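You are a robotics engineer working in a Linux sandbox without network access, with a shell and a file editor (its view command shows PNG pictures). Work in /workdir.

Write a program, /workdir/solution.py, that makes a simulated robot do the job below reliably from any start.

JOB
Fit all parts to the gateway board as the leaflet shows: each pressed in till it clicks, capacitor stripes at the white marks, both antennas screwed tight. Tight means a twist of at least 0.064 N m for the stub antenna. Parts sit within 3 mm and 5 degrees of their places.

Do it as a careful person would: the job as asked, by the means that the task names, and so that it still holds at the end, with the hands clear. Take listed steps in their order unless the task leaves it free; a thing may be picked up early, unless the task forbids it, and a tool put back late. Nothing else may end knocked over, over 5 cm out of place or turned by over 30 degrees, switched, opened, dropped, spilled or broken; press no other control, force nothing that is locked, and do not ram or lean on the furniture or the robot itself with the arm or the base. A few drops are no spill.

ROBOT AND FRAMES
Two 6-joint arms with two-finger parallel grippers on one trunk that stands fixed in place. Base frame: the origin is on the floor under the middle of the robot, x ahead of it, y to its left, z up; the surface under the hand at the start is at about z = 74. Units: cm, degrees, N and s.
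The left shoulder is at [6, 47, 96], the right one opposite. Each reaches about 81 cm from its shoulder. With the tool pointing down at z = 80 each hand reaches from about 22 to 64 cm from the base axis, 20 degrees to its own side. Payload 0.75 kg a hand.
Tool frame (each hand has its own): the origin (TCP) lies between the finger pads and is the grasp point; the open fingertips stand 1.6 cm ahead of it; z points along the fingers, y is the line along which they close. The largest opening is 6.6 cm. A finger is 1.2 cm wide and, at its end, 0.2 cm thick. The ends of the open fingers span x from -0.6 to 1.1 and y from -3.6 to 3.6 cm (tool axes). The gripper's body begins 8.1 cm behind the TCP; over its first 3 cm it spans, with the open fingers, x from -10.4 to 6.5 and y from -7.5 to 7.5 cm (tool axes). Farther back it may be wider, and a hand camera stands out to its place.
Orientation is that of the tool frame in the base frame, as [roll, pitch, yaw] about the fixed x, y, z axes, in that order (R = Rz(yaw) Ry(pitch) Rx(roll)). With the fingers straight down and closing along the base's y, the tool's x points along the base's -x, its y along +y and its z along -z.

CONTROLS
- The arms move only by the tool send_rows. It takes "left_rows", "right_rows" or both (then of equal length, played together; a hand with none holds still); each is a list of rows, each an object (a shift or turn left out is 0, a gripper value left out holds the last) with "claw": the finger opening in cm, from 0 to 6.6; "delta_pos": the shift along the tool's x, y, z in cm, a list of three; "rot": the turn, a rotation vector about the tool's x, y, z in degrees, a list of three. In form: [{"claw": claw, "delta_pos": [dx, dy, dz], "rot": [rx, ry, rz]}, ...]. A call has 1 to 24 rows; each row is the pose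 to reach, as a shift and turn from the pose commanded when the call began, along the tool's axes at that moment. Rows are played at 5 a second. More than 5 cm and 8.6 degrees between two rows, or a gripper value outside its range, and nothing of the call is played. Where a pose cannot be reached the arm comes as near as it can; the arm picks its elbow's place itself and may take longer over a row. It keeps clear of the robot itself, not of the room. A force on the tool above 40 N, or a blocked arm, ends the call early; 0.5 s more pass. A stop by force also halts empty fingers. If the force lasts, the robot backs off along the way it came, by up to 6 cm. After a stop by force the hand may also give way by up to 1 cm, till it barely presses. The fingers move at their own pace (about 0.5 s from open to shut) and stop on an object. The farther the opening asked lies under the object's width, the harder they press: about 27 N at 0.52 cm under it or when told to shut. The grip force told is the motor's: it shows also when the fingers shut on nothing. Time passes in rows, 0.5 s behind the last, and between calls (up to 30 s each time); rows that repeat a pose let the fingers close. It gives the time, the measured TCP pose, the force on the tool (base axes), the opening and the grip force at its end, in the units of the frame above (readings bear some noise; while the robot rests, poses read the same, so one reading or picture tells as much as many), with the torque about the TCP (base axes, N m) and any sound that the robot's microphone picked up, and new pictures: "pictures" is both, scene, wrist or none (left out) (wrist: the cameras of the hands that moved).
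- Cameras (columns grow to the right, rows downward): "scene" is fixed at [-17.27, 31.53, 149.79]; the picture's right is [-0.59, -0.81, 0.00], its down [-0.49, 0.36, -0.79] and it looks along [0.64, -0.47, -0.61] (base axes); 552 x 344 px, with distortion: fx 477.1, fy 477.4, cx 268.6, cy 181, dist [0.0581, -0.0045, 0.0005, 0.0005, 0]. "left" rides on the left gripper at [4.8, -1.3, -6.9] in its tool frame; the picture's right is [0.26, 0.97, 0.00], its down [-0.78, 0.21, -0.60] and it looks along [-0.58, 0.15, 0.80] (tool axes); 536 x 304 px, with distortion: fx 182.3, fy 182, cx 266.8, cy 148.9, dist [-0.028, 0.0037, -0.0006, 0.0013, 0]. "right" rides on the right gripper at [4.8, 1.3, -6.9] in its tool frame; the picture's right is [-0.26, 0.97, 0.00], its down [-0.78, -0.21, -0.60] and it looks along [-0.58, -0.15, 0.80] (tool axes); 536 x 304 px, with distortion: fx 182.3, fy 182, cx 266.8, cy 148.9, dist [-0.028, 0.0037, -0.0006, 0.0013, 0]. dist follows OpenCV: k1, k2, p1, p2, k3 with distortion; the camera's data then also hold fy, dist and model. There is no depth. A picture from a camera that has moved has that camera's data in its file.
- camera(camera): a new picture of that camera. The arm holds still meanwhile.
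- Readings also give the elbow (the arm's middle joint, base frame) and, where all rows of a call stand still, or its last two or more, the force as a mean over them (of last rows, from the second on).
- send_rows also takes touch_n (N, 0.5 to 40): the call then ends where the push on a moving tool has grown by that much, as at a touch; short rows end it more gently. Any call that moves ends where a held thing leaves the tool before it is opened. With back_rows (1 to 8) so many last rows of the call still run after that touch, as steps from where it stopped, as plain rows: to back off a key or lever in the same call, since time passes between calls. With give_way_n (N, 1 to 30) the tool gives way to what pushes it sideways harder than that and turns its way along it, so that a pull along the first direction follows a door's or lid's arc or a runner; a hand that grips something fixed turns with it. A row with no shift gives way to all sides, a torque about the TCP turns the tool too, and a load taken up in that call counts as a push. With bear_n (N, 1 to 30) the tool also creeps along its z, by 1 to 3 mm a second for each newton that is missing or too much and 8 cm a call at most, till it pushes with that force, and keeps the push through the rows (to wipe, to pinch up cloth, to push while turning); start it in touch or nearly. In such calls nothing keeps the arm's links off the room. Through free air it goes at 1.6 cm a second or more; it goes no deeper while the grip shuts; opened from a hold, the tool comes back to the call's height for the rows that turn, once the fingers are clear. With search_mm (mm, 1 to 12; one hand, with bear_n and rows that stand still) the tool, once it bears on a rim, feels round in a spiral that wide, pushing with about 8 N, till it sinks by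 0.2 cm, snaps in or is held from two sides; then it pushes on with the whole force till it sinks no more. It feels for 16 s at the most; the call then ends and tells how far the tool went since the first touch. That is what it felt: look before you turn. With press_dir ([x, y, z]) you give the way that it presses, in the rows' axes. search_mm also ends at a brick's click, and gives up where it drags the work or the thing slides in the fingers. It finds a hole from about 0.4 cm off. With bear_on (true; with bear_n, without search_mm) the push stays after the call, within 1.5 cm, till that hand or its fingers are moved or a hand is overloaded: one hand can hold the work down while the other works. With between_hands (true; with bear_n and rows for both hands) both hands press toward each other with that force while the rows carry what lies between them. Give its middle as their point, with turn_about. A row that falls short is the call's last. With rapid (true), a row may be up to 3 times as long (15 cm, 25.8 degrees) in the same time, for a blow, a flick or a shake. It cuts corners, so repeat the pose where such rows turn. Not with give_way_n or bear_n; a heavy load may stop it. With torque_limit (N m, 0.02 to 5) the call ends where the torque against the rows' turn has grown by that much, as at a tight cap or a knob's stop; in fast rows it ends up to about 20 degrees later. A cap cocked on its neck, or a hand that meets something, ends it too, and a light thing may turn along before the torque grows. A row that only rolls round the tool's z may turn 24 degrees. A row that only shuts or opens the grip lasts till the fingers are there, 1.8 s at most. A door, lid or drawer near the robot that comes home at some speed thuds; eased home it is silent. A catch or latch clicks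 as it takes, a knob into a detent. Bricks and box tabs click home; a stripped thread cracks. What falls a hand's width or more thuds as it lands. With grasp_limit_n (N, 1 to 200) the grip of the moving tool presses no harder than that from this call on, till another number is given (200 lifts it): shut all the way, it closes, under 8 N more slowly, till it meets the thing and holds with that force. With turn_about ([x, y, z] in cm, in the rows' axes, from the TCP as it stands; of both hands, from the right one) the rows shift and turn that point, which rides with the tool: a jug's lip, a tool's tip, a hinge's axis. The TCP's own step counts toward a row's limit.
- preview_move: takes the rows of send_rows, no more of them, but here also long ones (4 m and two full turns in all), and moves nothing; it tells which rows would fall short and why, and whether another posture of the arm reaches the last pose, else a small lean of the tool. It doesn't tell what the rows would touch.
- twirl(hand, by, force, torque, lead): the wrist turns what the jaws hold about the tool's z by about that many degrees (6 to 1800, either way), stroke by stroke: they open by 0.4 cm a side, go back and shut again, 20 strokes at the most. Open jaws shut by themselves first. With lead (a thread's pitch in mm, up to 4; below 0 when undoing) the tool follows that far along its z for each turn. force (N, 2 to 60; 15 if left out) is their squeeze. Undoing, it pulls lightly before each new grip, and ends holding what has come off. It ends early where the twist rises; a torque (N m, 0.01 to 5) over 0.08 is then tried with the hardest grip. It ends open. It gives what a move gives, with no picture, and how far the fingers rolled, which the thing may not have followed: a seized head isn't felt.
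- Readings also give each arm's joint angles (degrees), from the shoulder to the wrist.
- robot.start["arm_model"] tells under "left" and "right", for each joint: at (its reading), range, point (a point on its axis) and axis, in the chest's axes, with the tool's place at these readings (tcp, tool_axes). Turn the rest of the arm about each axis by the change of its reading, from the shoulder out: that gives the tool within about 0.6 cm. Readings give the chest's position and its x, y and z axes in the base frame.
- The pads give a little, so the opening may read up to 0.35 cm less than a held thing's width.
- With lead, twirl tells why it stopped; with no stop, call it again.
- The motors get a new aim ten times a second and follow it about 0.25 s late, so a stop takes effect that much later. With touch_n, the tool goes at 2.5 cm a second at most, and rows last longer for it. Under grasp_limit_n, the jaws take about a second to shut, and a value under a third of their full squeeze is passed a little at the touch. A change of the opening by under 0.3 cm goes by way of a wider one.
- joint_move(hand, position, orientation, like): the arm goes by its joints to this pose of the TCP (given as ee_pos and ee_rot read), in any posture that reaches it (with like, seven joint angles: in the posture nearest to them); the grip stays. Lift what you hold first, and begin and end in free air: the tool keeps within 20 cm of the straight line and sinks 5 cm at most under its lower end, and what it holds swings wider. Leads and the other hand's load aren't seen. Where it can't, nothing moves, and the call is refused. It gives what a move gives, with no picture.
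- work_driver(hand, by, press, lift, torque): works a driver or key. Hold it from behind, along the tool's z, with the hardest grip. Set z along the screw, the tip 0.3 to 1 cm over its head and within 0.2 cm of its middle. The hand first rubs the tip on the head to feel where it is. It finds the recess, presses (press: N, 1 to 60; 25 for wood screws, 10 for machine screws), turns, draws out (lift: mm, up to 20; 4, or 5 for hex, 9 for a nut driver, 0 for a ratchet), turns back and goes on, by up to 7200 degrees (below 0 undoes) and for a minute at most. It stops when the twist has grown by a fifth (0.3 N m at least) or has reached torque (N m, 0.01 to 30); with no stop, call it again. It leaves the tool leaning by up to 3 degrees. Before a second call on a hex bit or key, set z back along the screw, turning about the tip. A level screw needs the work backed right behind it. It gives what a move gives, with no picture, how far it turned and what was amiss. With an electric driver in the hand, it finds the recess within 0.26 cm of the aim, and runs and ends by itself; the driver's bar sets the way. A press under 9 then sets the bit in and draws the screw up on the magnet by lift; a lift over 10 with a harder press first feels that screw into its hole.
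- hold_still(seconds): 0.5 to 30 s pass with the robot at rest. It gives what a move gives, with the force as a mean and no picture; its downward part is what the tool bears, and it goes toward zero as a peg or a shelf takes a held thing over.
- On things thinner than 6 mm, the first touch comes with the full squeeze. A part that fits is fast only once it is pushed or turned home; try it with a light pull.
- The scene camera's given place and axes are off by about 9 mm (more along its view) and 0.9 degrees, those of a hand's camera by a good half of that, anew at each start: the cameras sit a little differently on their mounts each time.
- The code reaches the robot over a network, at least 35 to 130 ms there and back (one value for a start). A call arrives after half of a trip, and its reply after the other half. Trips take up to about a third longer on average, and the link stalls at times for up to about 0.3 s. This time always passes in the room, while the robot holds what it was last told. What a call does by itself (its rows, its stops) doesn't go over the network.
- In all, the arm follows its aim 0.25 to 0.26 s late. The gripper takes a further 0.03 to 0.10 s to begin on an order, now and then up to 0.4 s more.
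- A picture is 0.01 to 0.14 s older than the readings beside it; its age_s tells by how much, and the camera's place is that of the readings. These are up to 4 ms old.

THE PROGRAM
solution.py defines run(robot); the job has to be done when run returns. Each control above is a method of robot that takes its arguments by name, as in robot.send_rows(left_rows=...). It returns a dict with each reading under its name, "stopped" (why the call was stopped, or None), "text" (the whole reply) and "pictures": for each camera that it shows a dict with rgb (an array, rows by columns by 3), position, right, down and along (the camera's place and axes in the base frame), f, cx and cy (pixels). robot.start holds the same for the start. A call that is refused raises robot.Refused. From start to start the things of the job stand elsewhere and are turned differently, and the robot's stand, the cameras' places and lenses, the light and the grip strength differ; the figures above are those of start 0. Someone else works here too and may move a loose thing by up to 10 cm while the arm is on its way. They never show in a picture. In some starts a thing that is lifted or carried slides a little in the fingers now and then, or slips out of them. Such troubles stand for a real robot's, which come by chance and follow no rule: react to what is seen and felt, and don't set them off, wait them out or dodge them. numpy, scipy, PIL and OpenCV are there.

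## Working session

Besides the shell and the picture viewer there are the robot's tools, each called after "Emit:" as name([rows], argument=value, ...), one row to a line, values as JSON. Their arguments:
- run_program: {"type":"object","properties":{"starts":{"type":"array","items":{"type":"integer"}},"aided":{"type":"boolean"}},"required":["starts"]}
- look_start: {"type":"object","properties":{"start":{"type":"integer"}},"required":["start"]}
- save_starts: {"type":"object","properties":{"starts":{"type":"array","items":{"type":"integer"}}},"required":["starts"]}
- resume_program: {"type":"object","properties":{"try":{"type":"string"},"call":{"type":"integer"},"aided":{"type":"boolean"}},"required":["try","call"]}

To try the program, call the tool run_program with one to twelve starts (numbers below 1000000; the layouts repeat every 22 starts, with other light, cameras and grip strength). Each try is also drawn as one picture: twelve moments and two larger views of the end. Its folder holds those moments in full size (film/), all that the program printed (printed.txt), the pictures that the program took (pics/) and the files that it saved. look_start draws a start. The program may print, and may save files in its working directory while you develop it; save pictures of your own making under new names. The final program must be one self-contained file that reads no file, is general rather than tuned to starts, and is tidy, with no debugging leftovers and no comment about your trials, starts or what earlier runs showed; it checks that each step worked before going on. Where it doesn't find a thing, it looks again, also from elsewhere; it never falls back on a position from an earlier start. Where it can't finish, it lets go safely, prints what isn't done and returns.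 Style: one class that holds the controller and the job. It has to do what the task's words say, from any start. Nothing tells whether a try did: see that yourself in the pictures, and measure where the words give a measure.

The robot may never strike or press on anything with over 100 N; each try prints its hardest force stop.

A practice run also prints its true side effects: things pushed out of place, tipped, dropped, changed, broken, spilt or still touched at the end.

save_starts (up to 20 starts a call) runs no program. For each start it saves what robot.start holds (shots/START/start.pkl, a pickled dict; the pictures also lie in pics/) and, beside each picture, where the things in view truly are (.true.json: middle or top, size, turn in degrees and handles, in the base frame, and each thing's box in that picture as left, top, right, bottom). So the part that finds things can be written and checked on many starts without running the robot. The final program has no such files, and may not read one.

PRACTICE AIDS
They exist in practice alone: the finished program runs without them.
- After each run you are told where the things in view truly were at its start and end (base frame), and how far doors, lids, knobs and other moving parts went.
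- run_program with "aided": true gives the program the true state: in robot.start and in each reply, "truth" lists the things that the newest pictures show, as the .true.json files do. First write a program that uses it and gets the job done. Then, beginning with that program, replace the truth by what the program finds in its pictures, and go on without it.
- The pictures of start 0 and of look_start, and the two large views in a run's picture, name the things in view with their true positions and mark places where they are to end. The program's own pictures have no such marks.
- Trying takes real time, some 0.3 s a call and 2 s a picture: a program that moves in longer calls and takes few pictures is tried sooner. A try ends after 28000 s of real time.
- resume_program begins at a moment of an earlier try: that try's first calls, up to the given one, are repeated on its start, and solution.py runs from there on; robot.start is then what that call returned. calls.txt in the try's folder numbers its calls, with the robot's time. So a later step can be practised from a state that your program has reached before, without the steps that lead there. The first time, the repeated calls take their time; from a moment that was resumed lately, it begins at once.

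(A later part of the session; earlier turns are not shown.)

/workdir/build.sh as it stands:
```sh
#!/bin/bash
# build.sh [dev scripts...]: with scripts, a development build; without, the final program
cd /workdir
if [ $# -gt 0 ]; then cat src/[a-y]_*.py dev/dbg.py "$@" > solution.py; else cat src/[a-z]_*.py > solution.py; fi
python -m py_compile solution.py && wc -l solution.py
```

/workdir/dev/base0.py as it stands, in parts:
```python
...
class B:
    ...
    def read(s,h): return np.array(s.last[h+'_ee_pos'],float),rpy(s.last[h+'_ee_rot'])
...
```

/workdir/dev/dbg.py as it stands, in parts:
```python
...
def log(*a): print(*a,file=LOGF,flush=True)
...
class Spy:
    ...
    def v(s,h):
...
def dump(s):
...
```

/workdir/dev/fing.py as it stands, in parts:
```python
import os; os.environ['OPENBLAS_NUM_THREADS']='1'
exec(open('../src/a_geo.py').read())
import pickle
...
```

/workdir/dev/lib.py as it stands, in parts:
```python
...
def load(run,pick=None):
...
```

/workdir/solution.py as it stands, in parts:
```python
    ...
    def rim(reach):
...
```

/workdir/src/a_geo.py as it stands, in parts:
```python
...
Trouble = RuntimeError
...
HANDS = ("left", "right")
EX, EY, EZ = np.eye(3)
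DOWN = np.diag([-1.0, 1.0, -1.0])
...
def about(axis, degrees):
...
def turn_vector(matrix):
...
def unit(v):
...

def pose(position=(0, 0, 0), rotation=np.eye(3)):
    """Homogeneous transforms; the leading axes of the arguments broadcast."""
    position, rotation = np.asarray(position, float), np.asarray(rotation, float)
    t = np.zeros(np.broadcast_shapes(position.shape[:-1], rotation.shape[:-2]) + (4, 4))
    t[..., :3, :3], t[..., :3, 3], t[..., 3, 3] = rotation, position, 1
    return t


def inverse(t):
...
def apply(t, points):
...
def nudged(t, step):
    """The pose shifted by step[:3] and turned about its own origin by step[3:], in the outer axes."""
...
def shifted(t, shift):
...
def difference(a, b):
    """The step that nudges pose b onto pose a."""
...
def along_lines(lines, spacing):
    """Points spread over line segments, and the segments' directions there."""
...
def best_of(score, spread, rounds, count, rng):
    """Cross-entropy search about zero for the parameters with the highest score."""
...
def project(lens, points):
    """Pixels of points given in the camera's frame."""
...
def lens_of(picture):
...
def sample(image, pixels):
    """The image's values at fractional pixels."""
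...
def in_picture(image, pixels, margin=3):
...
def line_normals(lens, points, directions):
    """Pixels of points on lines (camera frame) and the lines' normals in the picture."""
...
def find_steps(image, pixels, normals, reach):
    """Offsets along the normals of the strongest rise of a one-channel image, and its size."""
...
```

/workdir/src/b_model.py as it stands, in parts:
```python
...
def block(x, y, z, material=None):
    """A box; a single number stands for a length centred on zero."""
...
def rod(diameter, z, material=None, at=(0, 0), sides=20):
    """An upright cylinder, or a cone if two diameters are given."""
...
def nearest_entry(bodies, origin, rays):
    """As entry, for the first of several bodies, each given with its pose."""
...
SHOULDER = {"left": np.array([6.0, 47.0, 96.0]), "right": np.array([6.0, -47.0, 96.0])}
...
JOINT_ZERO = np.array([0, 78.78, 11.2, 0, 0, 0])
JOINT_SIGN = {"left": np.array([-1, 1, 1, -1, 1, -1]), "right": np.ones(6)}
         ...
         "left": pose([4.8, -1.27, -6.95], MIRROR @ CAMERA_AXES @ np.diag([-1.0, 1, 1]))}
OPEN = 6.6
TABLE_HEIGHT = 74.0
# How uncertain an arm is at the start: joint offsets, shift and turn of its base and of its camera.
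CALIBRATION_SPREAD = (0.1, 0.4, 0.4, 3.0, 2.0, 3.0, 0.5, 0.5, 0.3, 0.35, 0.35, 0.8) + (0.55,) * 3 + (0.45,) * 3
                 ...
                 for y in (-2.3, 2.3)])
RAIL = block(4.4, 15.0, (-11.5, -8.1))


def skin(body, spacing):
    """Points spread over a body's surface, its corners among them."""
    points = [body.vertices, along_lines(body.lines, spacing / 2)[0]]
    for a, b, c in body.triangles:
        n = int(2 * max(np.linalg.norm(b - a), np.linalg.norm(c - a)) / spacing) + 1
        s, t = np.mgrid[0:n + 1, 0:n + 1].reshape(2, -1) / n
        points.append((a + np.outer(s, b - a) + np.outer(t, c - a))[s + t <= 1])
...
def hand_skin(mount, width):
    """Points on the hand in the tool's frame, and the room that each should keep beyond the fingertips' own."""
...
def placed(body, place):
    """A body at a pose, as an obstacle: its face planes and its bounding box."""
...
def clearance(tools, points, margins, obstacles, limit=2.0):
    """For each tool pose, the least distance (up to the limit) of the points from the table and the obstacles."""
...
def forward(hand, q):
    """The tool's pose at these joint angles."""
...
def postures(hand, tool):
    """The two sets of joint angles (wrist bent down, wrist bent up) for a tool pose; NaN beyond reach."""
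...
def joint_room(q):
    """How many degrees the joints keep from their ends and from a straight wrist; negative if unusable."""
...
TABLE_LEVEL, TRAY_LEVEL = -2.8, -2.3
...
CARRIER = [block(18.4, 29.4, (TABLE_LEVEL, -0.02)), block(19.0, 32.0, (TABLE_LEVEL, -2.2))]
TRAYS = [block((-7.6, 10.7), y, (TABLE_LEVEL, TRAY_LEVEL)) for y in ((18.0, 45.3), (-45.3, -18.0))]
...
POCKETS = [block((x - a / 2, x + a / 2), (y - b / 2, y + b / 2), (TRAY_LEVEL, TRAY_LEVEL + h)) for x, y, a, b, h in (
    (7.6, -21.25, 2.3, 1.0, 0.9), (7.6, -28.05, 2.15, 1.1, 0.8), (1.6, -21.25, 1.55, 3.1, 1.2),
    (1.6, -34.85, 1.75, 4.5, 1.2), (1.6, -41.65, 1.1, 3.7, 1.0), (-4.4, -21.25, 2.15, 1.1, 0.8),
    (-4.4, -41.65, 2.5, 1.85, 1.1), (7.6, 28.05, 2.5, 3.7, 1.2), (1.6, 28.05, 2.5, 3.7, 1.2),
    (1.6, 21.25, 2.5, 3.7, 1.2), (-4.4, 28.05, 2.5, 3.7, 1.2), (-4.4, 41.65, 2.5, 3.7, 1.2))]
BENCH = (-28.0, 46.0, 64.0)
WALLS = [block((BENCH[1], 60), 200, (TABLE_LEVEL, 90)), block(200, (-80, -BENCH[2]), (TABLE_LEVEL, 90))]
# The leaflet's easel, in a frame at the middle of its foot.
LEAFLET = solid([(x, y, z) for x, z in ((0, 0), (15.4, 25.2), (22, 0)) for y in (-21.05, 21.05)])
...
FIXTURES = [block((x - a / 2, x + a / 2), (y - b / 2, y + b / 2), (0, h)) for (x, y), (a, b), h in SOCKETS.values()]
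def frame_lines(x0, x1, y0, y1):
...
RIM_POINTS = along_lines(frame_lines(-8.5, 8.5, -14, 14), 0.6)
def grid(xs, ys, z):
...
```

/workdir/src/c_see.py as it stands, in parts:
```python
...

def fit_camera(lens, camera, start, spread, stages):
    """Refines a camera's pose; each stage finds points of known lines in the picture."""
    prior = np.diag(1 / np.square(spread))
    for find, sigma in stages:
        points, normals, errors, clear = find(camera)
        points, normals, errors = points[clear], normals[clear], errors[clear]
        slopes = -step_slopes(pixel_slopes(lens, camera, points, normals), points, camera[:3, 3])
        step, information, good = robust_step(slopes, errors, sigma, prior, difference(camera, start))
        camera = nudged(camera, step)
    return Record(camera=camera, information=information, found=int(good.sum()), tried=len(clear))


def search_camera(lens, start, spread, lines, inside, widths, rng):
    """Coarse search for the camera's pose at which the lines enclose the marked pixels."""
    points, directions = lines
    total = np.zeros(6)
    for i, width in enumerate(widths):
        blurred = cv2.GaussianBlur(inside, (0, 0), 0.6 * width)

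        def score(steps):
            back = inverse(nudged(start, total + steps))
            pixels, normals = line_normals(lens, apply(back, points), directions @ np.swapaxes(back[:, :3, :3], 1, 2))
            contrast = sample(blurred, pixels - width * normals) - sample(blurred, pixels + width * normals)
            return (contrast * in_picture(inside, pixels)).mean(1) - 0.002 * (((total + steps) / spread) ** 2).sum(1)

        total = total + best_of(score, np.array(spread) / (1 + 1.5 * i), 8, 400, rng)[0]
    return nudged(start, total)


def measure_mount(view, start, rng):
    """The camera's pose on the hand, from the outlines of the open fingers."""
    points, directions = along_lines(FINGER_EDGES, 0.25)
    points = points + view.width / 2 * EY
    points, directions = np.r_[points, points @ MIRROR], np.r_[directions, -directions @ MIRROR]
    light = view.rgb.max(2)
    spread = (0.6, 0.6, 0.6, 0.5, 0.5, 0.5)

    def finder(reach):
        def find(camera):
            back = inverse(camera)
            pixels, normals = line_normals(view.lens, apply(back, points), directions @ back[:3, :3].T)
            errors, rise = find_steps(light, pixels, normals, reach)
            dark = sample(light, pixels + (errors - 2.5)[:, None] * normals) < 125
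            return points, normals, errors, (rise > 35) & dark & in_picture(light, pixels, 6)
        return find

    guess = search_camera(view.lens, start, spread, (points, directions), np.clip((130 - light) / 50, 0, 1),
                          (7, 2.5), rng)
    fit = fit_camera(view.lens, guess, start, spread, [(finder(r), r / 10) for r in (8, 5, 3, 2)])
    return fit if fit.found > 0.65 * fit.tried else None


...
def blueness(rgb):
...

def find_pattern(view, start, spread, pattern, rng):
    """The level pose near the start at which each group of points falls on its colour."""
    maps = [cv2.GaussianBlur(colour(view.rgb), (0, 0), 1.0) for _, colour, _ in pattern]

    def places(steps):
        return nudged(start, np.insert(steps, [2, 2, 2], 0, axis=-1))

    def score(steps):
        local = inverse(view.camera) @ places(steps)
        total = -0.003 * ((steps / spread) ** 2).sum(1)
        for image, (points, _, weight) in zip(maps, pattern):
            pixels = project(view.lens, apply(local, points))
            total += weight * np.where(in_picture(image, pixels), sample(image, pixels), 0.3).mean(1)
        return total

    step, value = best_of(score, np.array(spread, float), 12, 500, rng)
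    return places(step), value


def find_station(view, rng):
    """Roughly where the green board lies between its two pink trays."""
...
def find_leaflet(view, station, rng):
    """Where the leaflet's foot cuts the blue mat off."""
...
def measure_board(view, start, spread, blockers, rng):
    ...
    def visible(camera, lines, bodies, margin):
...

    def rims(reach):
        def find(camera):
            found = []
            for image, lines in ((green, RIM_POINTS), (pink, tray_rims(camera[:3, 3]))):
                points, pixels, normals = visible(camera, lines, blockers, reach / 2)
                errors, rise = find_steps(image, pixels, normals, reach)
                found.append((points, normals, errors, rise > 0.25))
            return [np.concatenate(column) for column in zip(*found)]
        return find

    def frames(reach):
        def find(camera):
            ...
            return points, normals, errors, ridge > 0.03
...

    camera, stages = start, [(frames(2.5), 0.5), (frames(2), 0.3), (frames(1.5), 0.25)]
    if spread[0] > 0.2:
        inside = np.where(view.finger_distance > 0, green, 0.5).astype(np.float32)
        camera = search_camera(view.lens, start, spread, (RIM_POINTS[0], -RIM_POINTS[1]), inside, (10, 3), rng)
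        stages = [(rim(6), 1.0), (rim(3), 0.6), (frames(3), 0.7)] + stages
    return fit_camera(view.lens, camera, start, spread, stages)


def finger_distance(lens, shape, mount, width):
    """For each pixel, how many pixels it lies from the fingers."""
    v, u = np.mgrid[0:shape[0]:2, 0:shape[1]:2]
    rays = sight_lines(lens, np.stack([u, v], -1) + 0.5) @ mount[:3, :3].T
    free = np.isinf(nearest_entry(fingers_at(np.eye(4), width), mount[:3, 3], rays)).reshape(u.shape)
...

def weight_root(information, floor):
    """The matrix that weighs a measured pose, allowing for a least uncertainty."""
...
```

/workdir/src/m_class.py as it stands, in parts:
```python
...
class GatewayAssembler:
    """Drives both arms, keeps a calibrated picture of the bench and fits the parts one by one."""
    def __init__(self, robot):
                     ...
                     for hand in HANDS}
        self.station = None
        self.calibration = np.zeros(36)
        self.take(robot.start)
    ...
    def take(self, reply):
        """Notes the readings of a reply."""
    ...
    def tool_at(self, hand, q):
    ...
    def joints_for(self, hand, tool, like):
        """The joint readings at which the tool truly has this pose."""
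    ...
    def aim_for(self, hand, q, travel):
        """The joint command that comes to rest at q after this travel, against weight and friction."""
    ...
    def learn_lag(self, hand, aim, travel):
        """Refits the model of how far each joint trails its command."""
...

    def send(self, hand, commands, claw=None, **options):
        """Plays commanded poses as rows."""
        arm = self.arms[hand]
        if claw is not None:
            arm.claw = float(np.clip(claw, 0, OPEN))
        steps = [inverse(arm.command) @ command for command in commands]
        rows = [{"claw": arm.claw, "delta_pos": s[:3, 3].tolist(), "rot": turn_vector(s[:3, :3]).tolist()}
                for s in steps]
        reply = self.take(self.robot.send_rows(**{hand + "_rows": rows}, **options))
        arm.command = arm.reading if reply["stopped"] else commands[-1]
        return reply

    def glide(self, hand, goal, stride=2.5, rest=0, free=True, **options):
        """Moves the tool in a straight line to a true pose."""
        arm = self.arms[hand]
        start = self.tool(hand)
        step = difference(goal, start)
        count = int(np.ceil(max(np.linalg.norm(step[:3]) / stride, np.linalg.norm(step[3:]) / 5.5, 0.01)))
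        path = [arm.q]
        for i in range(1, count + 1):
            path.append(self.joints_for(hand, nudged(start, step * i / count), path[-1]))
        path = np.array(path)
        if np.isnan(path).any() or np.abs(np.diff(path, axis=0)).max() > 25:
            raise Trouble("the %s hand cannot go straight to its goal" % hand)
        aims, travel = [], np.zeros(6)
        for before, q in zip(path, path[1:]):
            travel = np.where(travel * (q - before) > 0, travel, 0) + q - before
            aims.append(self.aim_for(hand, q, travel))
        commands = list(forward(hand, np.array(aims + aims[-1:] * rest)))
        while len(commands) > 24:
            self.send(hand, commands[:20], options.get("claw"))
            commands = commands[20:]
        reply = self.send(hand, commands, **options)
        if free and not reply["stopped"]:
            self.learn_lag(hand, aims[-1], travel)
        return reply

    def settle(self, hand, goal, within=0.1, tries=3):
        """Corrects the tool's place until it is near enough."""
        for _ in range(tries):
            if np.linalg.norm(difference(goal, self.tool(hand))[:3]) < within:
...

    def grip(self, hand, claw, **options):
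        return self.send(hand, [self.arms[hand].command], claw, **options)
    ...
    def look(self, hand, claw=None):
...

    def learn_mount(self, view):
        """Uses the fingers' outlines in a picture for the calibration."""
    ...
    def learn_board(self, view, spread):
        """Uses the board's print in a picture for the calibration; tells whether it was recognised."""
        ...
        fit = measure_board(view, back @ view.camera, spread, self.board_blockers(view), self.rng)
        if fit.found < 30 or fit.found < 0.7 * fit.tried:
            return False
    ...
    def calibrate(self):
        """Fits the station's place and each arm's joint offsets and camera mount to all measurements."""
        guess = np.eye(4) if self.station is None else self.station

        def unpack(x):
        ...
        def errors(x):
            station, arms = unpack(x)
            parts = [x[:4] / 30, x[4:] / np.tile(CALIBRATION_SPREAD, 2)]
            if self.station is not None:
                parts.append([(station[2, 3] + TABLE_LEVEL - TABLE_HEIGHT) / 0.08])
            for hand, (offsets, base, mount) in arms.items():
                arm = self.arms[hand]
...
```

View /workdir/v/a.png

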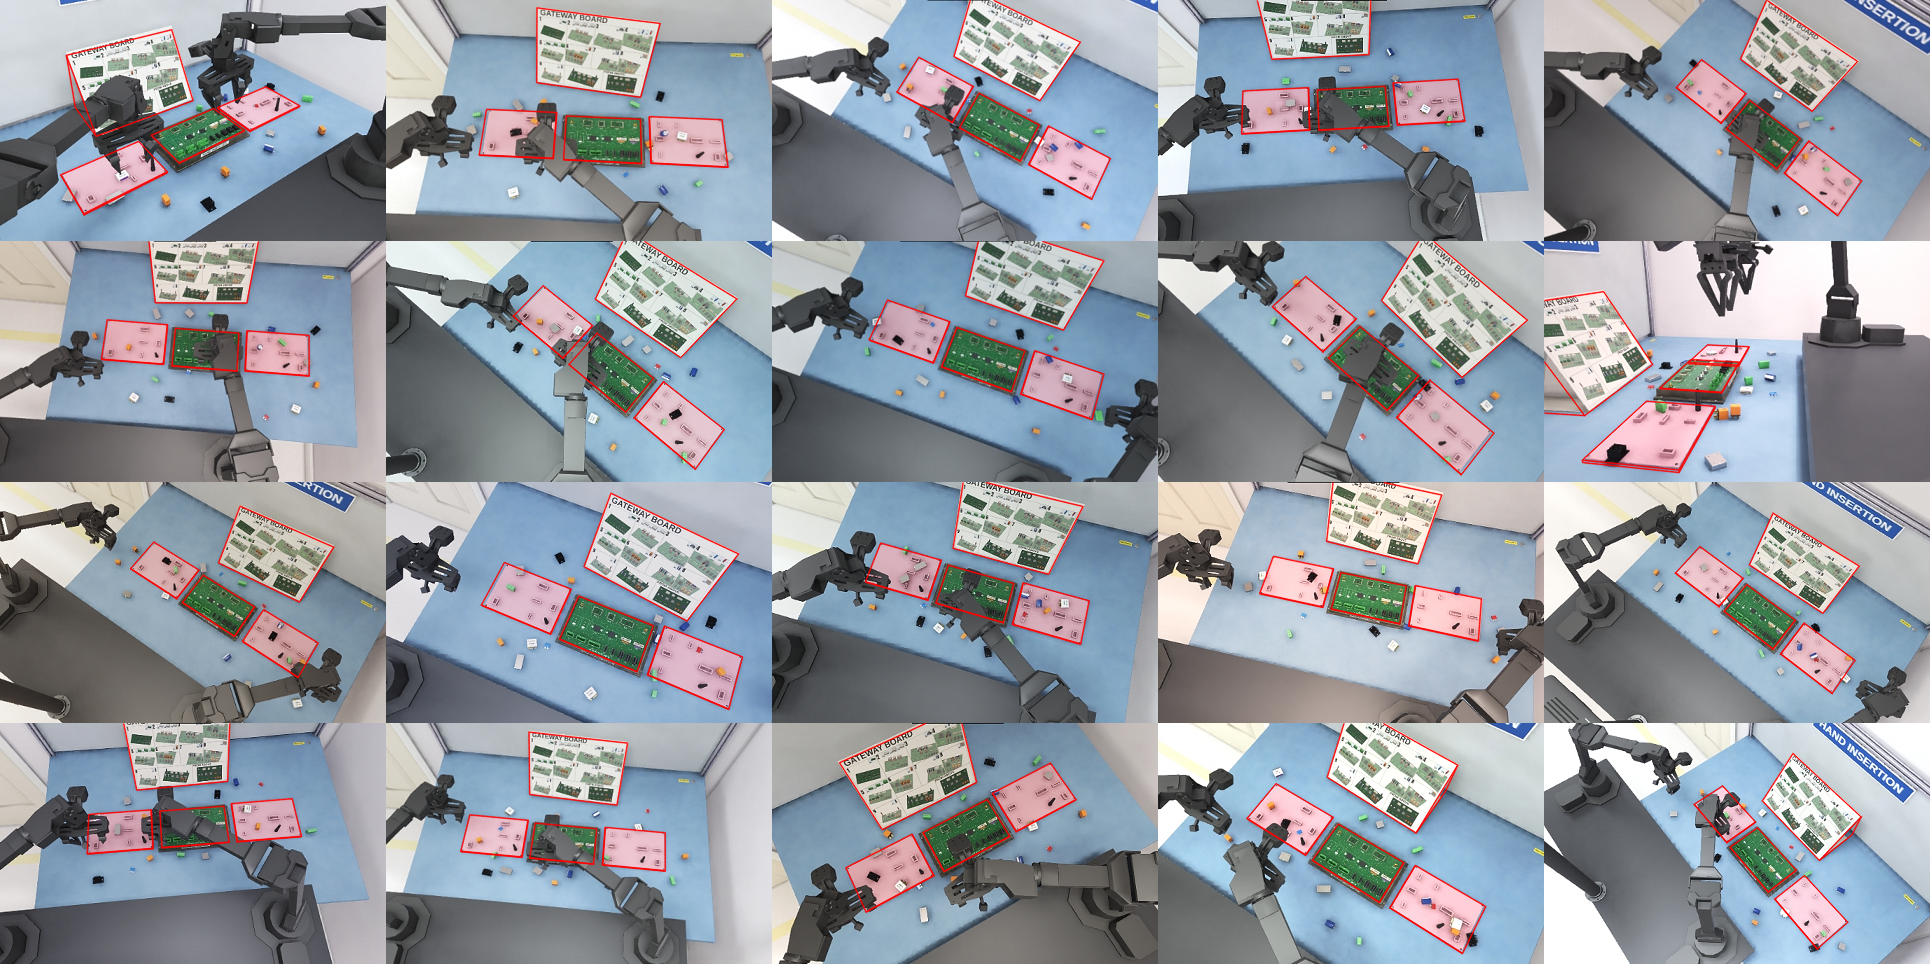

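```bash
cd /workdir/dev; cat > t16.py <<'E'
from lib import *
R=[]
for s in range(20):
    st=pickle.load(open(f'../shots/{s}/start.pkl','rb')); p=st['pictures']['scene']; C=pose(p['position'],np.c_[p['right'],p['down'],p['along']]); rgb=p['rgb'].astype(np.float32)
    xs=np.arange(40,0,-.2); e=[]
    for y in (-10,-5,0,5,10):
        u=project(lens_of(p),apply(inverse(C),grid(xs,[y],74))); ok=in_picture(rgb,u); c=sample(rgb,u); d=(c.max(1)<130)&(blueness(c)<.5)&ok
        k=np.convolve(d,np.ones(25),'valid'); 
        if (k==25).any(): e.append(xs[np.argmax(k==25)])
    if len(e)>2: R.append((C[0,3],C[2,3],np.median(e))); print(s,C[:3,3],np.median(e))
R=np.array(R); r=least_squares(lambda x:R[:,0]+(x[0]-R[:,0])*(R[:,1]-74)/(R[:,1]-x[1])-R[:,2],[17,84],loss='soft_l1'); print(r.x,r.fun)
E
python t16.py
```

```text
1 [ 12.42 -21.72 185.61] 18.19999999999969
2 [ 21.11 -28.55 189.75] 18.399999999999693
3 [ 13.71 -15.58 188.2 ] 18.9999999999997
4 [ 28.26 -31.11 187.02] 16.599999999999667
5 [ 18.74 -29.55 194.47] 16.599999999999667
6 [ 20.8  -35.48 183.15] 17.299999999999677
7 [ 16.43 -20.56 187.56] 17.799999999999685
8 [ 15.34 -47.35 187.69] 17.799999999999685
9 [ 21.07  69.24 109.06] 15.999999999999659
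10 [ -3.06 -50.36 217.07] 18.7999999999997
12 [ 16.83 -15.12 181.55] 17.59999999999968
14 [  4.91 -26.14 224.33] 17.199999999999676
15 [ -1.37 -14.33 183.98] 19.799999999999713
16 [-10.86 -18.03 213.5 ] 18.399999999999693
17 [ 20.89  -2.59 180.4 ] 25.19999999999979
18 [ 18.96 -39.91 188.01] 17.199999999999676
19 [ -0.14 -68.7  220.63] 16.79999999999967
[17.561 80.734] [-0.309 -1.058 -1.197  0.283  0.891  0.048 -0.167 -0.099  0.727 -0.22   0.01   0.955 -1.004  0.603 -7.864  0.273  1.613]
```

```bash
cd /workdir; python - <<'E'
p='src/b_model.py'; s=open(p).read()
s=s.replace("BENCH = (-28.0, 46.0, 64.0)\nWALLS = [block((BENCH[1], 60), 200, (TABLE_LEVEL, 90)), block(200, (-80, -BENCH[2]), (TABLE_LEVEL, 90))]",
"WALLS = [block((46, 60), 200, (TABLE_LEVEL, 90)), block(200, (-80, -64), (TABLE_LEVEL, 90))]")
s=s.replace("RAIL = block(4.4, 15.0, (-11.5, -8.1))\n","""RAIL = block(4.4, 15.0, (-11.5, -8.1))
PLINTH = block((-20, 18.5), 160, (0, 85))
# Where in the tool's frame the hand camera has a free sight, between the open fingers.
SIGHT = {"right": unit(np.array([-0.42, -0.11, 1])), "left": unit(np.array([-0.42, 0.11, 1]))}
# Tool orientations to choose from: a lean in any direction, and any spin about the tool's own axis.
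ATTITUDES = np.array([about(EZ, heading) @ about(EY, lean) @ about(EZ, spin - heading) @ DOWN
                      for lean in (0, 12, 24, 36, 48) for heading in range(0, 360 if lean else 1, 30)
                      for spin in range(0, 360, 30)])
""")
s+='''

def tray_rims(eye):
    """Points on the trays' outlines as seen from this point, and the outlines' directions there."""
    lines = []
    for tray in TRAYS:
        (x0, y0, _), (x1, y1, _) = tray.vertices.min(0), tray.vertices.max(0)
        side_seen = np.array([eye[1] < y0, eye[0] > x1, eye[1] > y1, eye[0] < x0])
        lines.append(frame_lines(x0, x1, y0, y1) + np.where(side_seen, TABLE_LEVEL, TRAY_LEVEL)[:, None, None] * EZ)
    return along_lines(np.concatenate(lines), 1.0)
'''
open(p,'w').write(s)

p='src/c_see.py'; s=open(p).read()
s=s.replace('''def fit_camera(lens, camera, start, spread, stages):''','''def joined(*finders):
    return lambda camera: [np.concatenate(column) for column in zip(*(find(camera) for find in finders))]


def fit_camera(lens, camera, start, spread, stages):''')
a=s.index("def search_camera("); b=s.index("def measure_mount(")
s=s[:a]+'''def search_camera(lens, start, spread, shapes, widths, rng):
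    """Coarse search for the camera's pose at which each set of lines encloses its marked pixels."""
    total = np.zeros(6)
    for i, width in enumerate(widths):
        images = [cv2.GaussianBlur(inside, (0, 0), 0.6 * width) for _, _, inside in shapes]

        def score(steps):
            back = inverse(nudged(start, total + steps))
            contrasts = []
            for (points, directions, _), image in zip(shapes, images):
                pixels, normals = line_normals(lens, apply(back, points), directions @ back[:, :3, :3].swapaxes(1, 2))
                contrast = sample(image, pixels - width * normals) - sample(image, pixels + width * normals)
                contrasts.append(contrast * in_picture(image, pixels))
            return np.hstack(contrasts).mean(1) - 0.002 * (((total + steps) / spread) ** 2).sum(1)

        total = total + best_of(score, np.array(spread) / (1 + 1.5 * i), 8, 300, rng)[0]
    return nudged(start, total)


'''+s[b:]
s=s.replace('''spread, (points, directions), np.clip((130 - light) / 50, 0, 1),
                          (7, 2.5), rng)''','''spread, [(points, directions, np.clip((130 - light) / 50, 0, 1))],
                          (7, 2.5), rng)''')
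a=s.index("    def rims(reach):"); b=s.index("    def frames(reach):")
s=s[:a]+'''    def rim(image, lines, reach):
        def find(camera):
            points, pixels, normals = visible(camera, lines, blockers, reach / 2)
            errors, rise = find_steps(image, pixels, normals, reach)
            return points, normals, errors, rise > 0.25
        return find

'''+s[b:]
a=s.index("    camera, stages = start, [(frames(2.5)"); b=s.index("def finger_distance(")
s=s[:a]+'''    camera, stages = start, [(frames(2.5), 0.5), (frames(2), 0.3), (frames(1.5), 0.25)]
    if spread[0] > 0.2:
        rims = [(green, RIM_POINTS), (pink, tray_rims(start[:3, 3]))]
        shapes = [(points, -directions, np.where(view.finger_distance > 0, image, 0.5).astype(np.float32))
                  for image, (points, directions) in rims]
        camera = search_camera(view.lens, start, spread, shapes, (10, 3) if spread[0] > 0.5 else (3,), rng)
        stages = [(joined(*(rim(*r, reach) for r in rims)), reach / 6) for reach in (6, 3)] + [
            (joined(frames(reach), rim(*rims[1], 2.5)), sigma) for reach, sigma in ((3, 0.7), (2, 0.4), (1.5, 0.3))]
    return fit_camera(view.lens, camera, start, spread, stages)


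'''+s[b:]
open(p,'w').write(s)

p='src/m_class.py'; s=open(p).read()
a=s.index("    def send(self"); b=s.index("    def grip(self")
s=s[:a]+'''    def send(self, hand, commands, claw=None, **options):
        """Plays commanded poses as rows, with more rows between where the steps are too long."""
        arm = self.arms[hand]
        if claw is not None:
            arm.claw = float(np.clip(claw, 0, OPEN))
        poses = [arm.command]
        for command in commands:
            start, step = poses[-1], difference(command, poses[-1])
            count = int(max(np.linalg.norm(step[:3]) / 4.5, np.linalg.norm(step[3:]) / 8)) + 1
            poses += [nudged(start, step * (i + 1) / count) for i in range(count)]
        for first in range(1, len(poses), 24):
            steps = inverse(arm.command) @ np.array(poses[first:first + 24])
            rows = [{"claw": arm.claw, "delta_pos": s[:3, 3].tolist(), "rot": turn_vector(s[:3, :3]).tolist()}
                    for s in steps]
            reply = self.take(self.robot.send_rows(**{hand + "_rows": rows}, **options))
            if reply["stopped"]:
                arm.command = arm.reading
                break
            arm.command = arm.command @ steps[-1]
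        return reply

    def follow(self, hand, path, free=True, **options):
        """Moves through joint readings, each commanded so that the arm comes to rest on it."""
        aims, travel = [], np.zeros(6)
        for before, q in zip([self.arms[hand].q, *path], path):
            travel = np.where(travel * (q - before) > 0, travel, 0) + q - before
            aims.append(self.aim_for(hand, q, travel))
        reply = self.send(hand, forward(hand, np.array(aims)), **options)
        if free and not reply["stopped"]:
            self.learn_lag(hand, aims[-1], travel)
        return reply

    def straight_path(self, hand, q, goal, stride):
        """Joint readings along a straight line from q to a true pose, or None if the arm cannot follow it."""
        start = self.tool_at(hand, q)
        step = difference(goal, start)
        count = int(np.ceil(max(np.linalg.norm(step[:3]) / stride, np.linalg.norm(step[3:]) / 5.5, 0.01)))
        path = [q]
        for i in range(1, count + 1):
            path.append(self.joints_for(hand, nudged(start, step * i / count), path[-1]))
        path = np.array(path)
        if np.isnan(path).any() or np.abs(np.diff(path, axis=0)).max() > 20 or joint_room(path[1:]).min() < -5:
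            return None
        return path[1:]

    def glide(self, hand, goal, stride=2.5, **options):
        """Moves the tool in a straight line to a true pose."""
        path = self.straight_path(hand, self.arms[hand].q, goal, stride)
        if path is None:
            raise Trouble("the %s hand cannot go straight to its goal" % hand)
        return self.follow(hand, path, **options)

    def swing(self, hand, q):
        """Goes by the joints to these joint readings."""
        arm = self.arms[hand]
        travel = q - arm.q
        aim = self.aim_for(hand, q, travel)
        command = forward(hand, aim)
        angles = Rotation.from_matrix(command[:3, :3]).as_euler("xyz", degrees=True)
        like = np.insert((aim + JOINT_ZERO) * JOINT_SIGN[hand], 2, 0.0)
        reply = self.take(self.robot.joint_move(hand=hand, position=command[:3, 3].tolist(),
                                                orientation=angles.tolist(), like=like.tolist()))
        arm.command = arm.reading if reply["stopped"] else command
        if reply["stopped"]:
            raise Trouble("the %s arm was stopped on its way" % hand)
        self.learn_lag(hand, aim, travel)

    def obstacles(self, without=None):
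        """Everything that the hands must keep clear of."""
        things = [placed(PLINTH, np.eye(4)), placed(LEAFLET, self.leaflet)]
        things += [placed(body, self.station) for body in CARRIER + TRAYS + POCKETS + FIXTURES + WALLS]
        return things + self.part_obstacles(without)

    def hand_points(self, hand, width=None):
        arm = self.arms[hand]
        return hand_skin(arm.mount, arm.width if width is None else width)

    def posture(self, hand, tools):
        """The joint readings best suited for true tool poses, and the room that they leave the joints."""
        arm = self.arms[hand]
        both = postures(hand, inverse(arm.base) @ tools) - arm.offsets
        room = joint_room(both)
        merit = np.where(room < 0, -999, np.minimum(room, 15) - 0.1 * np.abs(np.nan_to_num(both[..., 3])))
        best = merit.argmax(-1)[..., None]
        return np.take_along_axis(both, best[..., None], -2)[..., 0, :], np.take_along_axis(room, best, -1)[..., 0]

    def rise(self, hand, q, height):
        """Joint readings on the way up from q until the tool is at this height: straight, or by the shoulder."""
        tool = self.tool_at(hand, q)
        climb = height - tool[2, 3]
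        if climb < 0.3:
            return np.array([q])
        path = self.straight_path(hand, q, shifted(tool, climb * EZ), 3.0)
        if path is None:
            lever = np.linalg.norm((tool[:3, 3] - SHOULDER[hand])[:2])
            path = q - np.outer(np.linspace(0, np.degrees(climb / lever), int(climb / 3) + 2)[1:], np.eye(6)[1])
        return np.r_[[q], path]

    def travel(self, hand, q):
        """Goes to joint readings, rising first and coming down last as far as the things between demand."""
        arm = self.arms[hand]
        points, obstacles = self.hand_points(hand), self.obstacles()
        for height in TABLE_HEIGHT + np.array([0, 8, 11, 14, 17, 20, 24, 28, 34]):
            up, down = self.rise(hand, arm.q, height), self.rise(hand, q, height)[::-1]
            between = np.linspace(up[-1], down[0], int(np.abs(down[0] - up[-1]).max() / 3) + 2)
            tools = self.tool_at(hand, between)
            ends = np.minimum(*(np.abs(between - between[i]).max(1) for i in (0, -1)))
            if (clearance(tools[::4], *points, obstacles, 1.0).min() >= 1.0
                    and (clearance(tools, *points, obstacles, 2.5) >= np.minimum(1.0 + ends / 8, 2.5)).all()):
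                break
        else:
            raise Trouble("no free way for the %s hand" % hand)
        if len(up) > 1:
            self.follow(hand, up[1:])
        self.swing(hand, down[0])
        if len(down) > 1:
            self.follow(hand, down[1:])

    def park(self, hand):
        """Takes an arm out of the other one's way."""
        if np.abs(self.arms[hand].q - PARKED).max() > 3:
            self.travel(hand, PARKED)

    def use(self, hand):
        self.park(HANDS[hand == "left"])

'''+s[b:]
s=s.replace('''    def learn_mount(self, view):''','''    def viewpoint(self, hands, target, distances, dislike, ignore=None):
        """The hand and joint readings that best show a point; dislike rates sight lines and joint readings."""
        options = []
        for hand in hands:
            arm = self.arms[hand]
            for rank, distance in enumerate(distances):
                tools = pose(target - ATTITUDES @ (arm.mount[:3, 3] + distance * SIGHT[hand]), ATTITUDES)
                q, room = self.posture(hand, tools)
                tools, q, room = tools[room > 0], q[room > 0], room[room > 0]
                cost = (dislike(tools[:, :3, :3] @ SIGHT[hand], q) + 8 * rank + 0.04 * np.abs(q - arm.q).sum(1)
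                        + np.maximum(8 - room, 0))
                options += zip(cost, [hand] * len(q), q, tools)
        options.sort(key=lambda option: option[0])
        obstacles = self.obstacles()
        screens = [(o.body, o.place) for o in self.obstacles(ignore) if np.linalg.norm(
            np.clip(target, o.low, o.high) - target) < 8]
        for _, hand, q, tool in options[:250]:
            eye = (tool @ self.arms[hand].mount)[:3, 3]
            if (clearance(tool[None], *self.hand_points(hand, OPEN), obstacles, 1.2)[0] >= 1.2
                    and nearest_entry(screens, eye, (target - eye)[None])[0] > 0.97):
                return hand, q
        raise Trouble("no hand can look there")

    def look_from(self, hand, q):
        self.use(hand)
        self.travel(hand, q)
        return self.look(hand, OPEN)

    def scene_view(self):
        picture = self.robot.camera(camera="scene")["pictures"]["scene"]
        axes = np.c_[picture["right"], picture["down"], picture["along"]]
        return Record(rgb=picture["rgb"].astype(np.float32), lens=lens_of(picture),
                      camera=pose(picture["position"], axes))

    def locate_station(self):
        """Finds the board, its trays and the leaflet roughly, with the arms out of the way."""
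        for hand in HANDS:
            self.swing(hand, PARKED)
        view = self.scene_view()
        self.station, value = max((find_station(view, self.rng) for _ in range(2)), key=lambda found: found[1])
        if value < 0.55:
            raise Trouble("the board is not in sight")
        mat = apply(inverse(view.camera) @ self.station, grid((-12, 13), range(-44, 45, 4), TABLE_LEVEL))
        view.rgb *= balance(np.median(sample(view.rgb, project(view.lens, mat)), 0))
        self.leaflet = max((find_leaflet(view, self.station, self.rng) for _ in range(2)), key=lambda f: f[1])[0]

    def calibrate_arm(self, hand, targets):
        """Looks at the station in many postures of the wrist, and fits the arm's model to what it sees."""
        arm = self.arms[hand]
        tried = [np.full(6, 999.0)]

        def dislike(sights, q):
            apart = np.linalg.norm((q[:, None] - tried) * [1, 1, 1, 1, 1, 0.4], axis=2).min(1)
            return np.maximum(slant(sights) - (40 if arm.board_fits else 20), 0) - 0.5 * np.minimum(apart, 80)

        for target in targets:
            known = len(arm.board_fits)
            distances = (17, 21, 25, 30, 36) if known > 1 else (26, 31, 36)
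            _, q = self.viewpoint([hand], apply(self.station, target), distances, dislike)
            tried.append(q)
            view = self.look_from(hand, q)
            if len(arm.mount_fits) < 2:
                self.learn_mount(view)
            spread = (2, 2, 1, 3, 3, 4) if known == 0 else (1, 1, 0.7, 2, 2, 2.5) if known < 3 else (0.3,) * 3 + (0.7,) * 3
            self.learn_board(view, spread)
        if len(arm.board_fits) < 3 or not arm.mount_fits:
            raise Trouble("the %s arm could not be calibrated" % hand)

    def learn_mount(self, view):''')
s=s.replace("        if fit.found < 30 or fit.found < 0.7 * fit.tried:","        if fit.found < 50 or fit.found < 0.6 * fit.tried:")
s=s.replace("        guess = np.eye(4) if self.station is None else self.station\n","        guess = self.station\n")
s=s.replace("""            parts = [x[:4] / 30, x[4:] / np.tile(CALIBRATION_SPREAD, 2)]
            if self.station is not None:
                parts.append([(station[2, 3] + TABLE_LEVEL - TABLE_HEIGHT) / 0.08])
""","""            parts = [x[:4] / 30, x[4:] / np.tile(CALIBRATION_SPREAD, 2),
                     [(station[2, 3] + TABLE_LEVEL - TABLE_HEIGHT) / 0.02]]
""")
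s=s.replace("""        if self.station is not None:
            self.station = station
""","""        self.leaflet, self.station = station @ inverse(self.station) @ self.leaflet, station
""")
s=s.replace("        self.station = None\n","        self.station = self.leaflet = None\n",1)
open(p,'w').write(s)
p='src/b_model.py'; s=open(p).read()
s=s.replace("OPEN = 6.6\n","OPEN = 6.6\nPARKED = np.array([0.0, -100.0, 115.0, 0.0, 75.0, 0.0])\n")
open(p,'w').write(s)
p='src/a_geo.py'; s=open(p).read()
s=s.replace('''def pose(position''','''def slant(directions):
    """By how many degrees directions lean from straight down."""
    return np.degrees(np.arccos(np.clip(-directions[..., 2], -1, 1)))


def pose(position''')
open(p,'w').write(s)
p='src/c_see.py'; s=open(p).read()
s=s.replace('''def find_pattern(''','''def balance(mat):
    """The gains that give the mat its usual colour."""
    return (np.array([125.0, 165.0, 200.0]) / mat).astype(np.float32)


def find_pattern(''')
open(p,'w').write(s)
E
cd dev; python -c "
from lib import *
print(forward('right',PARKED))
for s in range(0,20,3):
    st=pickle.load(open(f'../shots/{s}/start.pkl','rb'))
    for h in ('scene',)+HANDS:
        r=st['pictures'][h]['rgb'].astype(np.float32); m=(blueness(r)>.5)&(r[...,1]>90); print(np.median(r[m],0),end=' ')
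    print()
"
```

```text
[[ -1.      0.     -0.     29.666]
 [  0.      1.      0.    -47.   ]
 [  0.      0.     -1.     98.383]
 [  0.      0.      0.      1.   ]]
[144. 179. 209.] [122. 156. 184.] [160. 191. 217.] 
[126. 162. 194.] [173. 207. 234.] [157. 185. 205.] 
[145. 184. 208.] [160. 197. 227.] [158. 188. 207.] 
[175. 199. 226.] [122. 151. 183.] [175. 202. 226.] 
[124. 159. 186.] [118. 151. 181.] [165. 194. 212.] 
[128. 159. 188.] [121. 151. 177.] [151. 181. 211.] 
[146. 186. 216.] [109. 136. 155.] [139. 165. 180.] 
```

```bash
cd /workdir; python - <<'E'
p='src/m_class.py'; s=open(p).read()
s=s.replace('''    def learn_mount(self, view):''','''    def sweep(self, spots, distance):
        """Takes pictures from this distance until all these spots of the bench have been seen."""
        views = []
        spots = spots[np.argsort(spots[:, 1] + 0.3 * spots[:, 0])]
        while len(spots):
            near = np.linalg.norm((spots - spots[0]) * [1, 0.6, 1], axis=1) < 0.55 * distance
            spin = self.rng.uniform(0, 6, 2)

            def dislike(sights, q):
                return 0.6 * np.abs(slant(sights) - 20) + sights[:, :2] @ spin

            try:
                aim = self.viewpoint(HANDS, spots[near].mean(0), distance + np.array([0, 4, 8]), dislike)
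            except Trouble:
                spots = spots[~near]
                continue
            view = self.look_from(*aim)
            views.append(view)
            rays = spots - view.camera[:3, 3]
            covered = shows(view, spots, 6) & (slant(unit(rays)) < 52) & (np.linalg.norm(rays, axis=1) < 1.5 * distance)
            spots = spots[~covered] if covered[near].any() else spots[~near]
        return views

    def bench_spots(self):
        """A grid over the part of the bench where loose things can lie."""
        local = grid(np.arange(-30, 25, 3), np.arange(-57, 58, 3), TABLE_LEVEL + 1)
        spots = apply(self.station, local[(np.abs(local[:, :2]) > (8, 13)).any(1)])
        behind = apply(inverse(self.leaflet), spots)
        return spots[(spots[:, 0] > 21) & ((behind[:, 0] < -1) | (np.abs(behind[:, 1]) > 23))]

    def learn_mount(self, view):''')
open(p,'w').write(s)
p='src/c_see.py'; s=open(p).read()
s=s.replace('''def weight_root(''','''def shows(view, points, margin):
    """Which points lie in the picture, that many pixels from its border and from the fingers."""
    local = apply(inverse(view.camera), points)
    pixels = project(view.lens, local)
    return (local[..., 2] > 1) & in_picture(view.rgb, pixels, margin) & (sample(view.finger_distance, pixels) > margin)


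def weight_root(''')
open(p,'w').write(s)
E
cat > dev/x4.py <<'E'
def part_obstacles(s,without):
    o=[placed(rod(2.5,(-2.3,3.6),at=(-4.4,y),sides=8),s.station) for y in (21.25,-34.85) if without is None or np.linalg.norm(apply(s.station,[-4.4,y,0])[:2]-without[:2])>2]
    for t in s.known:
        if without is not None and np.linalg.norm(t['centre']-without)<1: continue
        o.append(placed(rod(max(t['size'])+1,(74,t['foot_top_z'][1]),at=t['centre'][:2],sides=8),np.eye(4)))
    return o
GatewayAssembler.part_obstacles=part_obstacles
def note(s):
    for t in s.robot.truth:
        if 'ant' not in t['name'] and not any(k['name']==t['name'] and np.linalg.norm(np.array(k['centre'])-t['centre'])<.5 for k in s.known): s.known.append(t)
def run(robot):
    s=GatewayAssembler(Spy(robot)); s.known=[]; note(s)
    try:
        s.locate_station(); log('station',s.station[:3,3],s.leaflet[:3,3]); s.tag='cal'
        s.calibrate_arm('right',[(0,0,0),(0,-3,0),(0,4,0),(0,-8,0),(-3,8,0),(3,-3,0),(-3,0,0),(3,8,0)]); log(len(s.arms['right'].board_fits),s.station[:3,3],s.calibration[18:],time.process_time())
        s.calibrate_arm('left',[(0,14,0),(0,12,0),(0,10,0),(0,14,0),(0,22,-2),(0,30,-2)]); log(len(s.arms['left'].board_fits),s.station[:3,3],s.calibration[:18],time.process_time())
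        log('misfit',s.misfit[41:].reshape(-1,6)); s.tag='sweep'
        vo=s.view_of
        def v2(h):
            w=vo(h); note(s); return w
        s.view_of=v2
        V=s.sweep(s.bench_spots(),28); log('sweep',len(V),len(s.known),time.process_time())
        todo=[(t['name'],np.array(t['centre'])) for t in s.known]+[('antenna',apply(s.station,[-4.4,y,.6])) for y in (21.25,-34.85)]
        for n,c in sorted(todo,key=lambda t:t[1][1]):
            s.tag=(n,c); seen=[]; hands=HANDS
            for i in range(2):
                def dislike(sights,q):
                    if not seen: return .5*np.abs(slant(sights)-25)
                    return np.maximum(slant(sights)-48,0)-np.minimum(np.degrees(np.arccos(np.clip(sights@seen[0],-1,1))),50)
                try:
                    h,q=s.viewpoint(hands,c,(12.5,14,16,19),dislike,c); v=s.look_from(h,q); seen.append(unit(c-v.camera[:3,3])); hands=[h]
                except Trouble as e: log('TROUBLE',n,c,e)
    except Exception: log(traceback.format_exc())
    dump(s)
E
./build.sh dev/x4.py
```

```text
1083 solution.py
```

Emit:
run_program(starts=[13,3], aided=true)

```text
start 13: the program ran to its end; ended at 19 s after 9 calls; force stops 0; side effects: none; picture: runs/011_start13/film.png
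truly, at the start (base frame, cm): medium shield can middle [47.0, 25.2, 74.6], turned -152.0 degrees; small shield can middle [51.2, -77.8, 74.6], turned -57.0 degrees; long shield can middle [69.6, -22.1, 74.6], turned -81.0 degrees; heat sink middle [40.1, -29.9, 75.0], turned 54.0 degrees; heat sink middle [57.4, 0.5, 75.5], turned -23.0 degrees; blade fuse middle [56.2, -74.9, 74.2], turned 23.0 degrees; blade fuse middle [40.1, -0.5, 74.2], turned -11.0 degrees; three-way terminal plug middle [60.8, -41.7, 74.9], turned -180.0 degrees; four-way terminal plug middle [31.3, 2.3, 75.2], turned 35.0 degrees; five-way terminal plug middle [67.1, -28.2, 75.2], turned -173.0 degrees; plug-in relay middle [52.3, -6.1, 75.3], turned -50.0 degrees; plug-in relay middle [39.1, -75.4, 75.7], turned 58.0 degrees; plug-in relay middle [66.6, 8.2, 74.8], turned -172.0 degrees; capacitor middle [64.0, -59.3, 75.5], turned 134.0 degrees; capacitor middle [44.5, -42.0, 75.4], turned 123.0 degrees; radio card middle [35.8, -38.3, 74.6], turned -27.0 degrees
truly, at the end (base frame, cm): medium shield can middle [47.0, 25.2, 74.6], turned -152.0 degrees; small shield can middle [51.2, -77.8, 74.6], turned -57.0 degrees; long shield can middle [69.6, -22.1, 74.6], turned -81.0 degrees; heat sink middle [40.1, -29.9, 75.0], turned 54.0 degrees; heat sink middle [57.4, 0.5, 75.5], turned -23.0 degrees; blade fuse middle [56.2, -74.9, 74.2], turned 23.0 degrees; blade fuse middle [40.1, -0.5, 74.2], turned -11.0 degrees; three-way terminal plug middle [60.8, -41.7, 74.9], turned -180.0 degrees; four-way terminal plug middle [31.3, 2.3, 75.2], turned 35.0 degrees; five-way terminal plug middle [67.1, -28.2, 75.2], turned -173.0 degrees; plug-in relay middle [52.3, -6.1, 75.3], turned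 -50.0 degrees; plug-in relay middle [39.1, -75.4, 75.7], turned 58.0 degrees; plug-in relay middle [66.6, 8.2, 74.8], turned -172.0 degrees; capacitor middle [64.0, -59.3, 75.5], turned 134.0 degrees; radio card middle [35.8, -38.3, 74.6], turned -27.0 degrees; radio card middle [53.2, 21.3, 74.9], turned -158.0 degrees

start 3: the program ran to its end; ended at 19 s after 9 calls; force stops 0; side effects: none; picture: runs/011_start3/film.png
truly, at the start (base frame, cm): medium shield can middle [51.9, 5.4, 75.1], turned 94.0 degrees; small shield can middle [60.4, -38.8, 74.9], turned -29.0 degrees; long shield can middle [66.0, -17.8, 74.6], turned -95.0 degrees; heat sink middle [36.0, -70.0, 75.0], turned -5.0 degrees; heat sink middle [34.2, 23.5, 75.0], turned -5.0 degrees; blade fuse middle [32.0, -23.7, 74.2], turned -51.0 degrees; blade fuse middle [49.0, 26.6, 74.2], turned -78.0 degrees; three-way terminal plug middle [52.8, -44.1, 75.7], turned 15.0 degrees; four-way terminal plug middle [61.8, 7.3, 74.7], turned 88.0 degrees; five-way terminal plug middle [40.5, -58.2, 75.7], turned 162.0 degrees; plug-in relay middle [48.4, 13.6, 76.2], turned -74.0 degrees; plug-in relay middle [29.5, -47.3, 75.7], turned -22.0 degrees; plug-in relay middle [31.4, -11.1, 75.7], turned -131.0 degrees; capacitor middle [72.4, -38.0, 75.1], turned -68.0 degrees; capacitor middle [57.3, -39.6, 75.7], turned -29.0 degrees; radio card middle [46.0, -49.5, 75.1], turned -125.0 degrees
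truly, at the end (base frame, cm): medium shield can middle [51.9, 5.4, 75.1], turned 94.0 degrees; small shield can middle [60.4, -38.8, 74.9], turned -29.0 degrees; long shield can middle [66.0, -17.8, 74.6], turned -95.0 degrees; heat sink middle [36.0, -70.0, 75.0], turned -5.0 degrees; heat sink middle [34.2, 23.5, 75.0], turned -5.0 degrees; blade fuse middle [49.0, 26.6, 74.2], turned -78.0 degrees; three-way terminal plug middle [52.8, -44.1, 75.7], turned 15.0 degrees; four-way terminal plug middle [61.8, 7.3, 74.7], turned 88.0 degrees; five-way terminal plug middle [40.5, -58.2, 75.7], turned 162.0 degrees; plug-in relay middle [48.4, 13.6, 76.2], turned -74.0 degrees; plug-in relay middle [29.5, -47.3, 75.7], turned -22.0 degrees; plug-in relay middle [31.4, -11.1, 75.7], turned -131.0 degrees; capacitor middle [72.4, -38.0, 75.1], turned -68.0 degrees; capacitor middle [57.3, -39.6, 75.7], turned -29.0 degrees; radio card middle [46.0, -49.5, 75.1], turned -125.0 degrees; radio card middle [48.0, -1.9, 75.1], turned 3.0 degrees
```

```bash
cd /workdir; cut -c1-200 runs/011_start3/log.txt | tail -30
```

```text
  #1 t1.6 join0 l [29.63 46.96 98.54] z [ 0.01 -0.   -1.  ] F [ 7. -1.  2.] w 6.62 0.1  
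  #2 t3.5 join0 r [ 29.64 -47.03  98.55] z [ 0.01 -0.   -1.  ] F [6. 2. 2.] w 6.63 0.1  
station [ 48.96 -20.48  76.8 ] [73.95 -8.35 74.  ]
  #4 t6.0 join0 r [-5.39  1.42 16.85] z [-0.01 -0.   -1.  ] F [-9. -6. -2.] w 6.63 0.1  
  #5 t6.8 send1 r [-5.36  1.44 16.84] z [-0.01  0.   -1.  ] F [-9. -7. -1.] w 6.63 0.2 {'pictures': 'wrist'} 
  #6 t11.4 join0 r [-6.64 -7.36 16.7 ] z [ 0.28  0.51 -0.81] F [ 8.  3. -2.] w 6.63 0.0  
  #7 t12.2 send1 r [-6.67 -7.37 16.69] z [ 0.29  0.51 -0.81] F [ 8.  3. -2.] w 6.63 0.0 {'pictures': 'wrist'} 
  #8 t18.1 join0 r [-6.23  2.19  7.04] z [ 0.58  0.   -0.81] F [-4. -6.  2.] w 6.63 0.0  
  #9 t18.9 send1 r [-6.19  2.21  7.07] z [ 0.59  0.   -0.81] F [-4. -6.  2.] w 6.63 0.0 {'pictures': 'wrist'} 
Traceback (most recent call last):
  File "solution.py", line 1064, in run
    s.calibrate_arm('right',[(0,0,0),(0,-3,0),(0,4,0),(0,-8,0),(-3,8,0),(3,-3,0),(-3,0,0),(3,8,0)]); log(len(s.arms['right'].board_fits),s.station[:3,3],s.calibration[18:],time.process_time())
    ~~~~~~~~~~~~~~~^^^^^^^^^^^^^^^^^^^^^^^^^^^^^^^^^^^^^^^^^^^^^^^^^^^^^^^^^^^^^^^^^^^^^^^^^^^^^^^^
  File "solution.py", line 917, in calibrate_arm
    _, q = self.viewpoint([hand], apply(self.station, target), distances, dislike)
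           ~~~~~~~~~~~~~~^^^^^^^^^^^^^^^^^^^^^^^^^^^^^^^^^^^^^^^^^^^^^^^^^^^^^^^^^
  File "solution.py", line 880, in viewpoint
    raise Trouble("no hand can look there")
RuntimeError: no hand can look there

real 18.47308111190796 cpu 11.084703097
```

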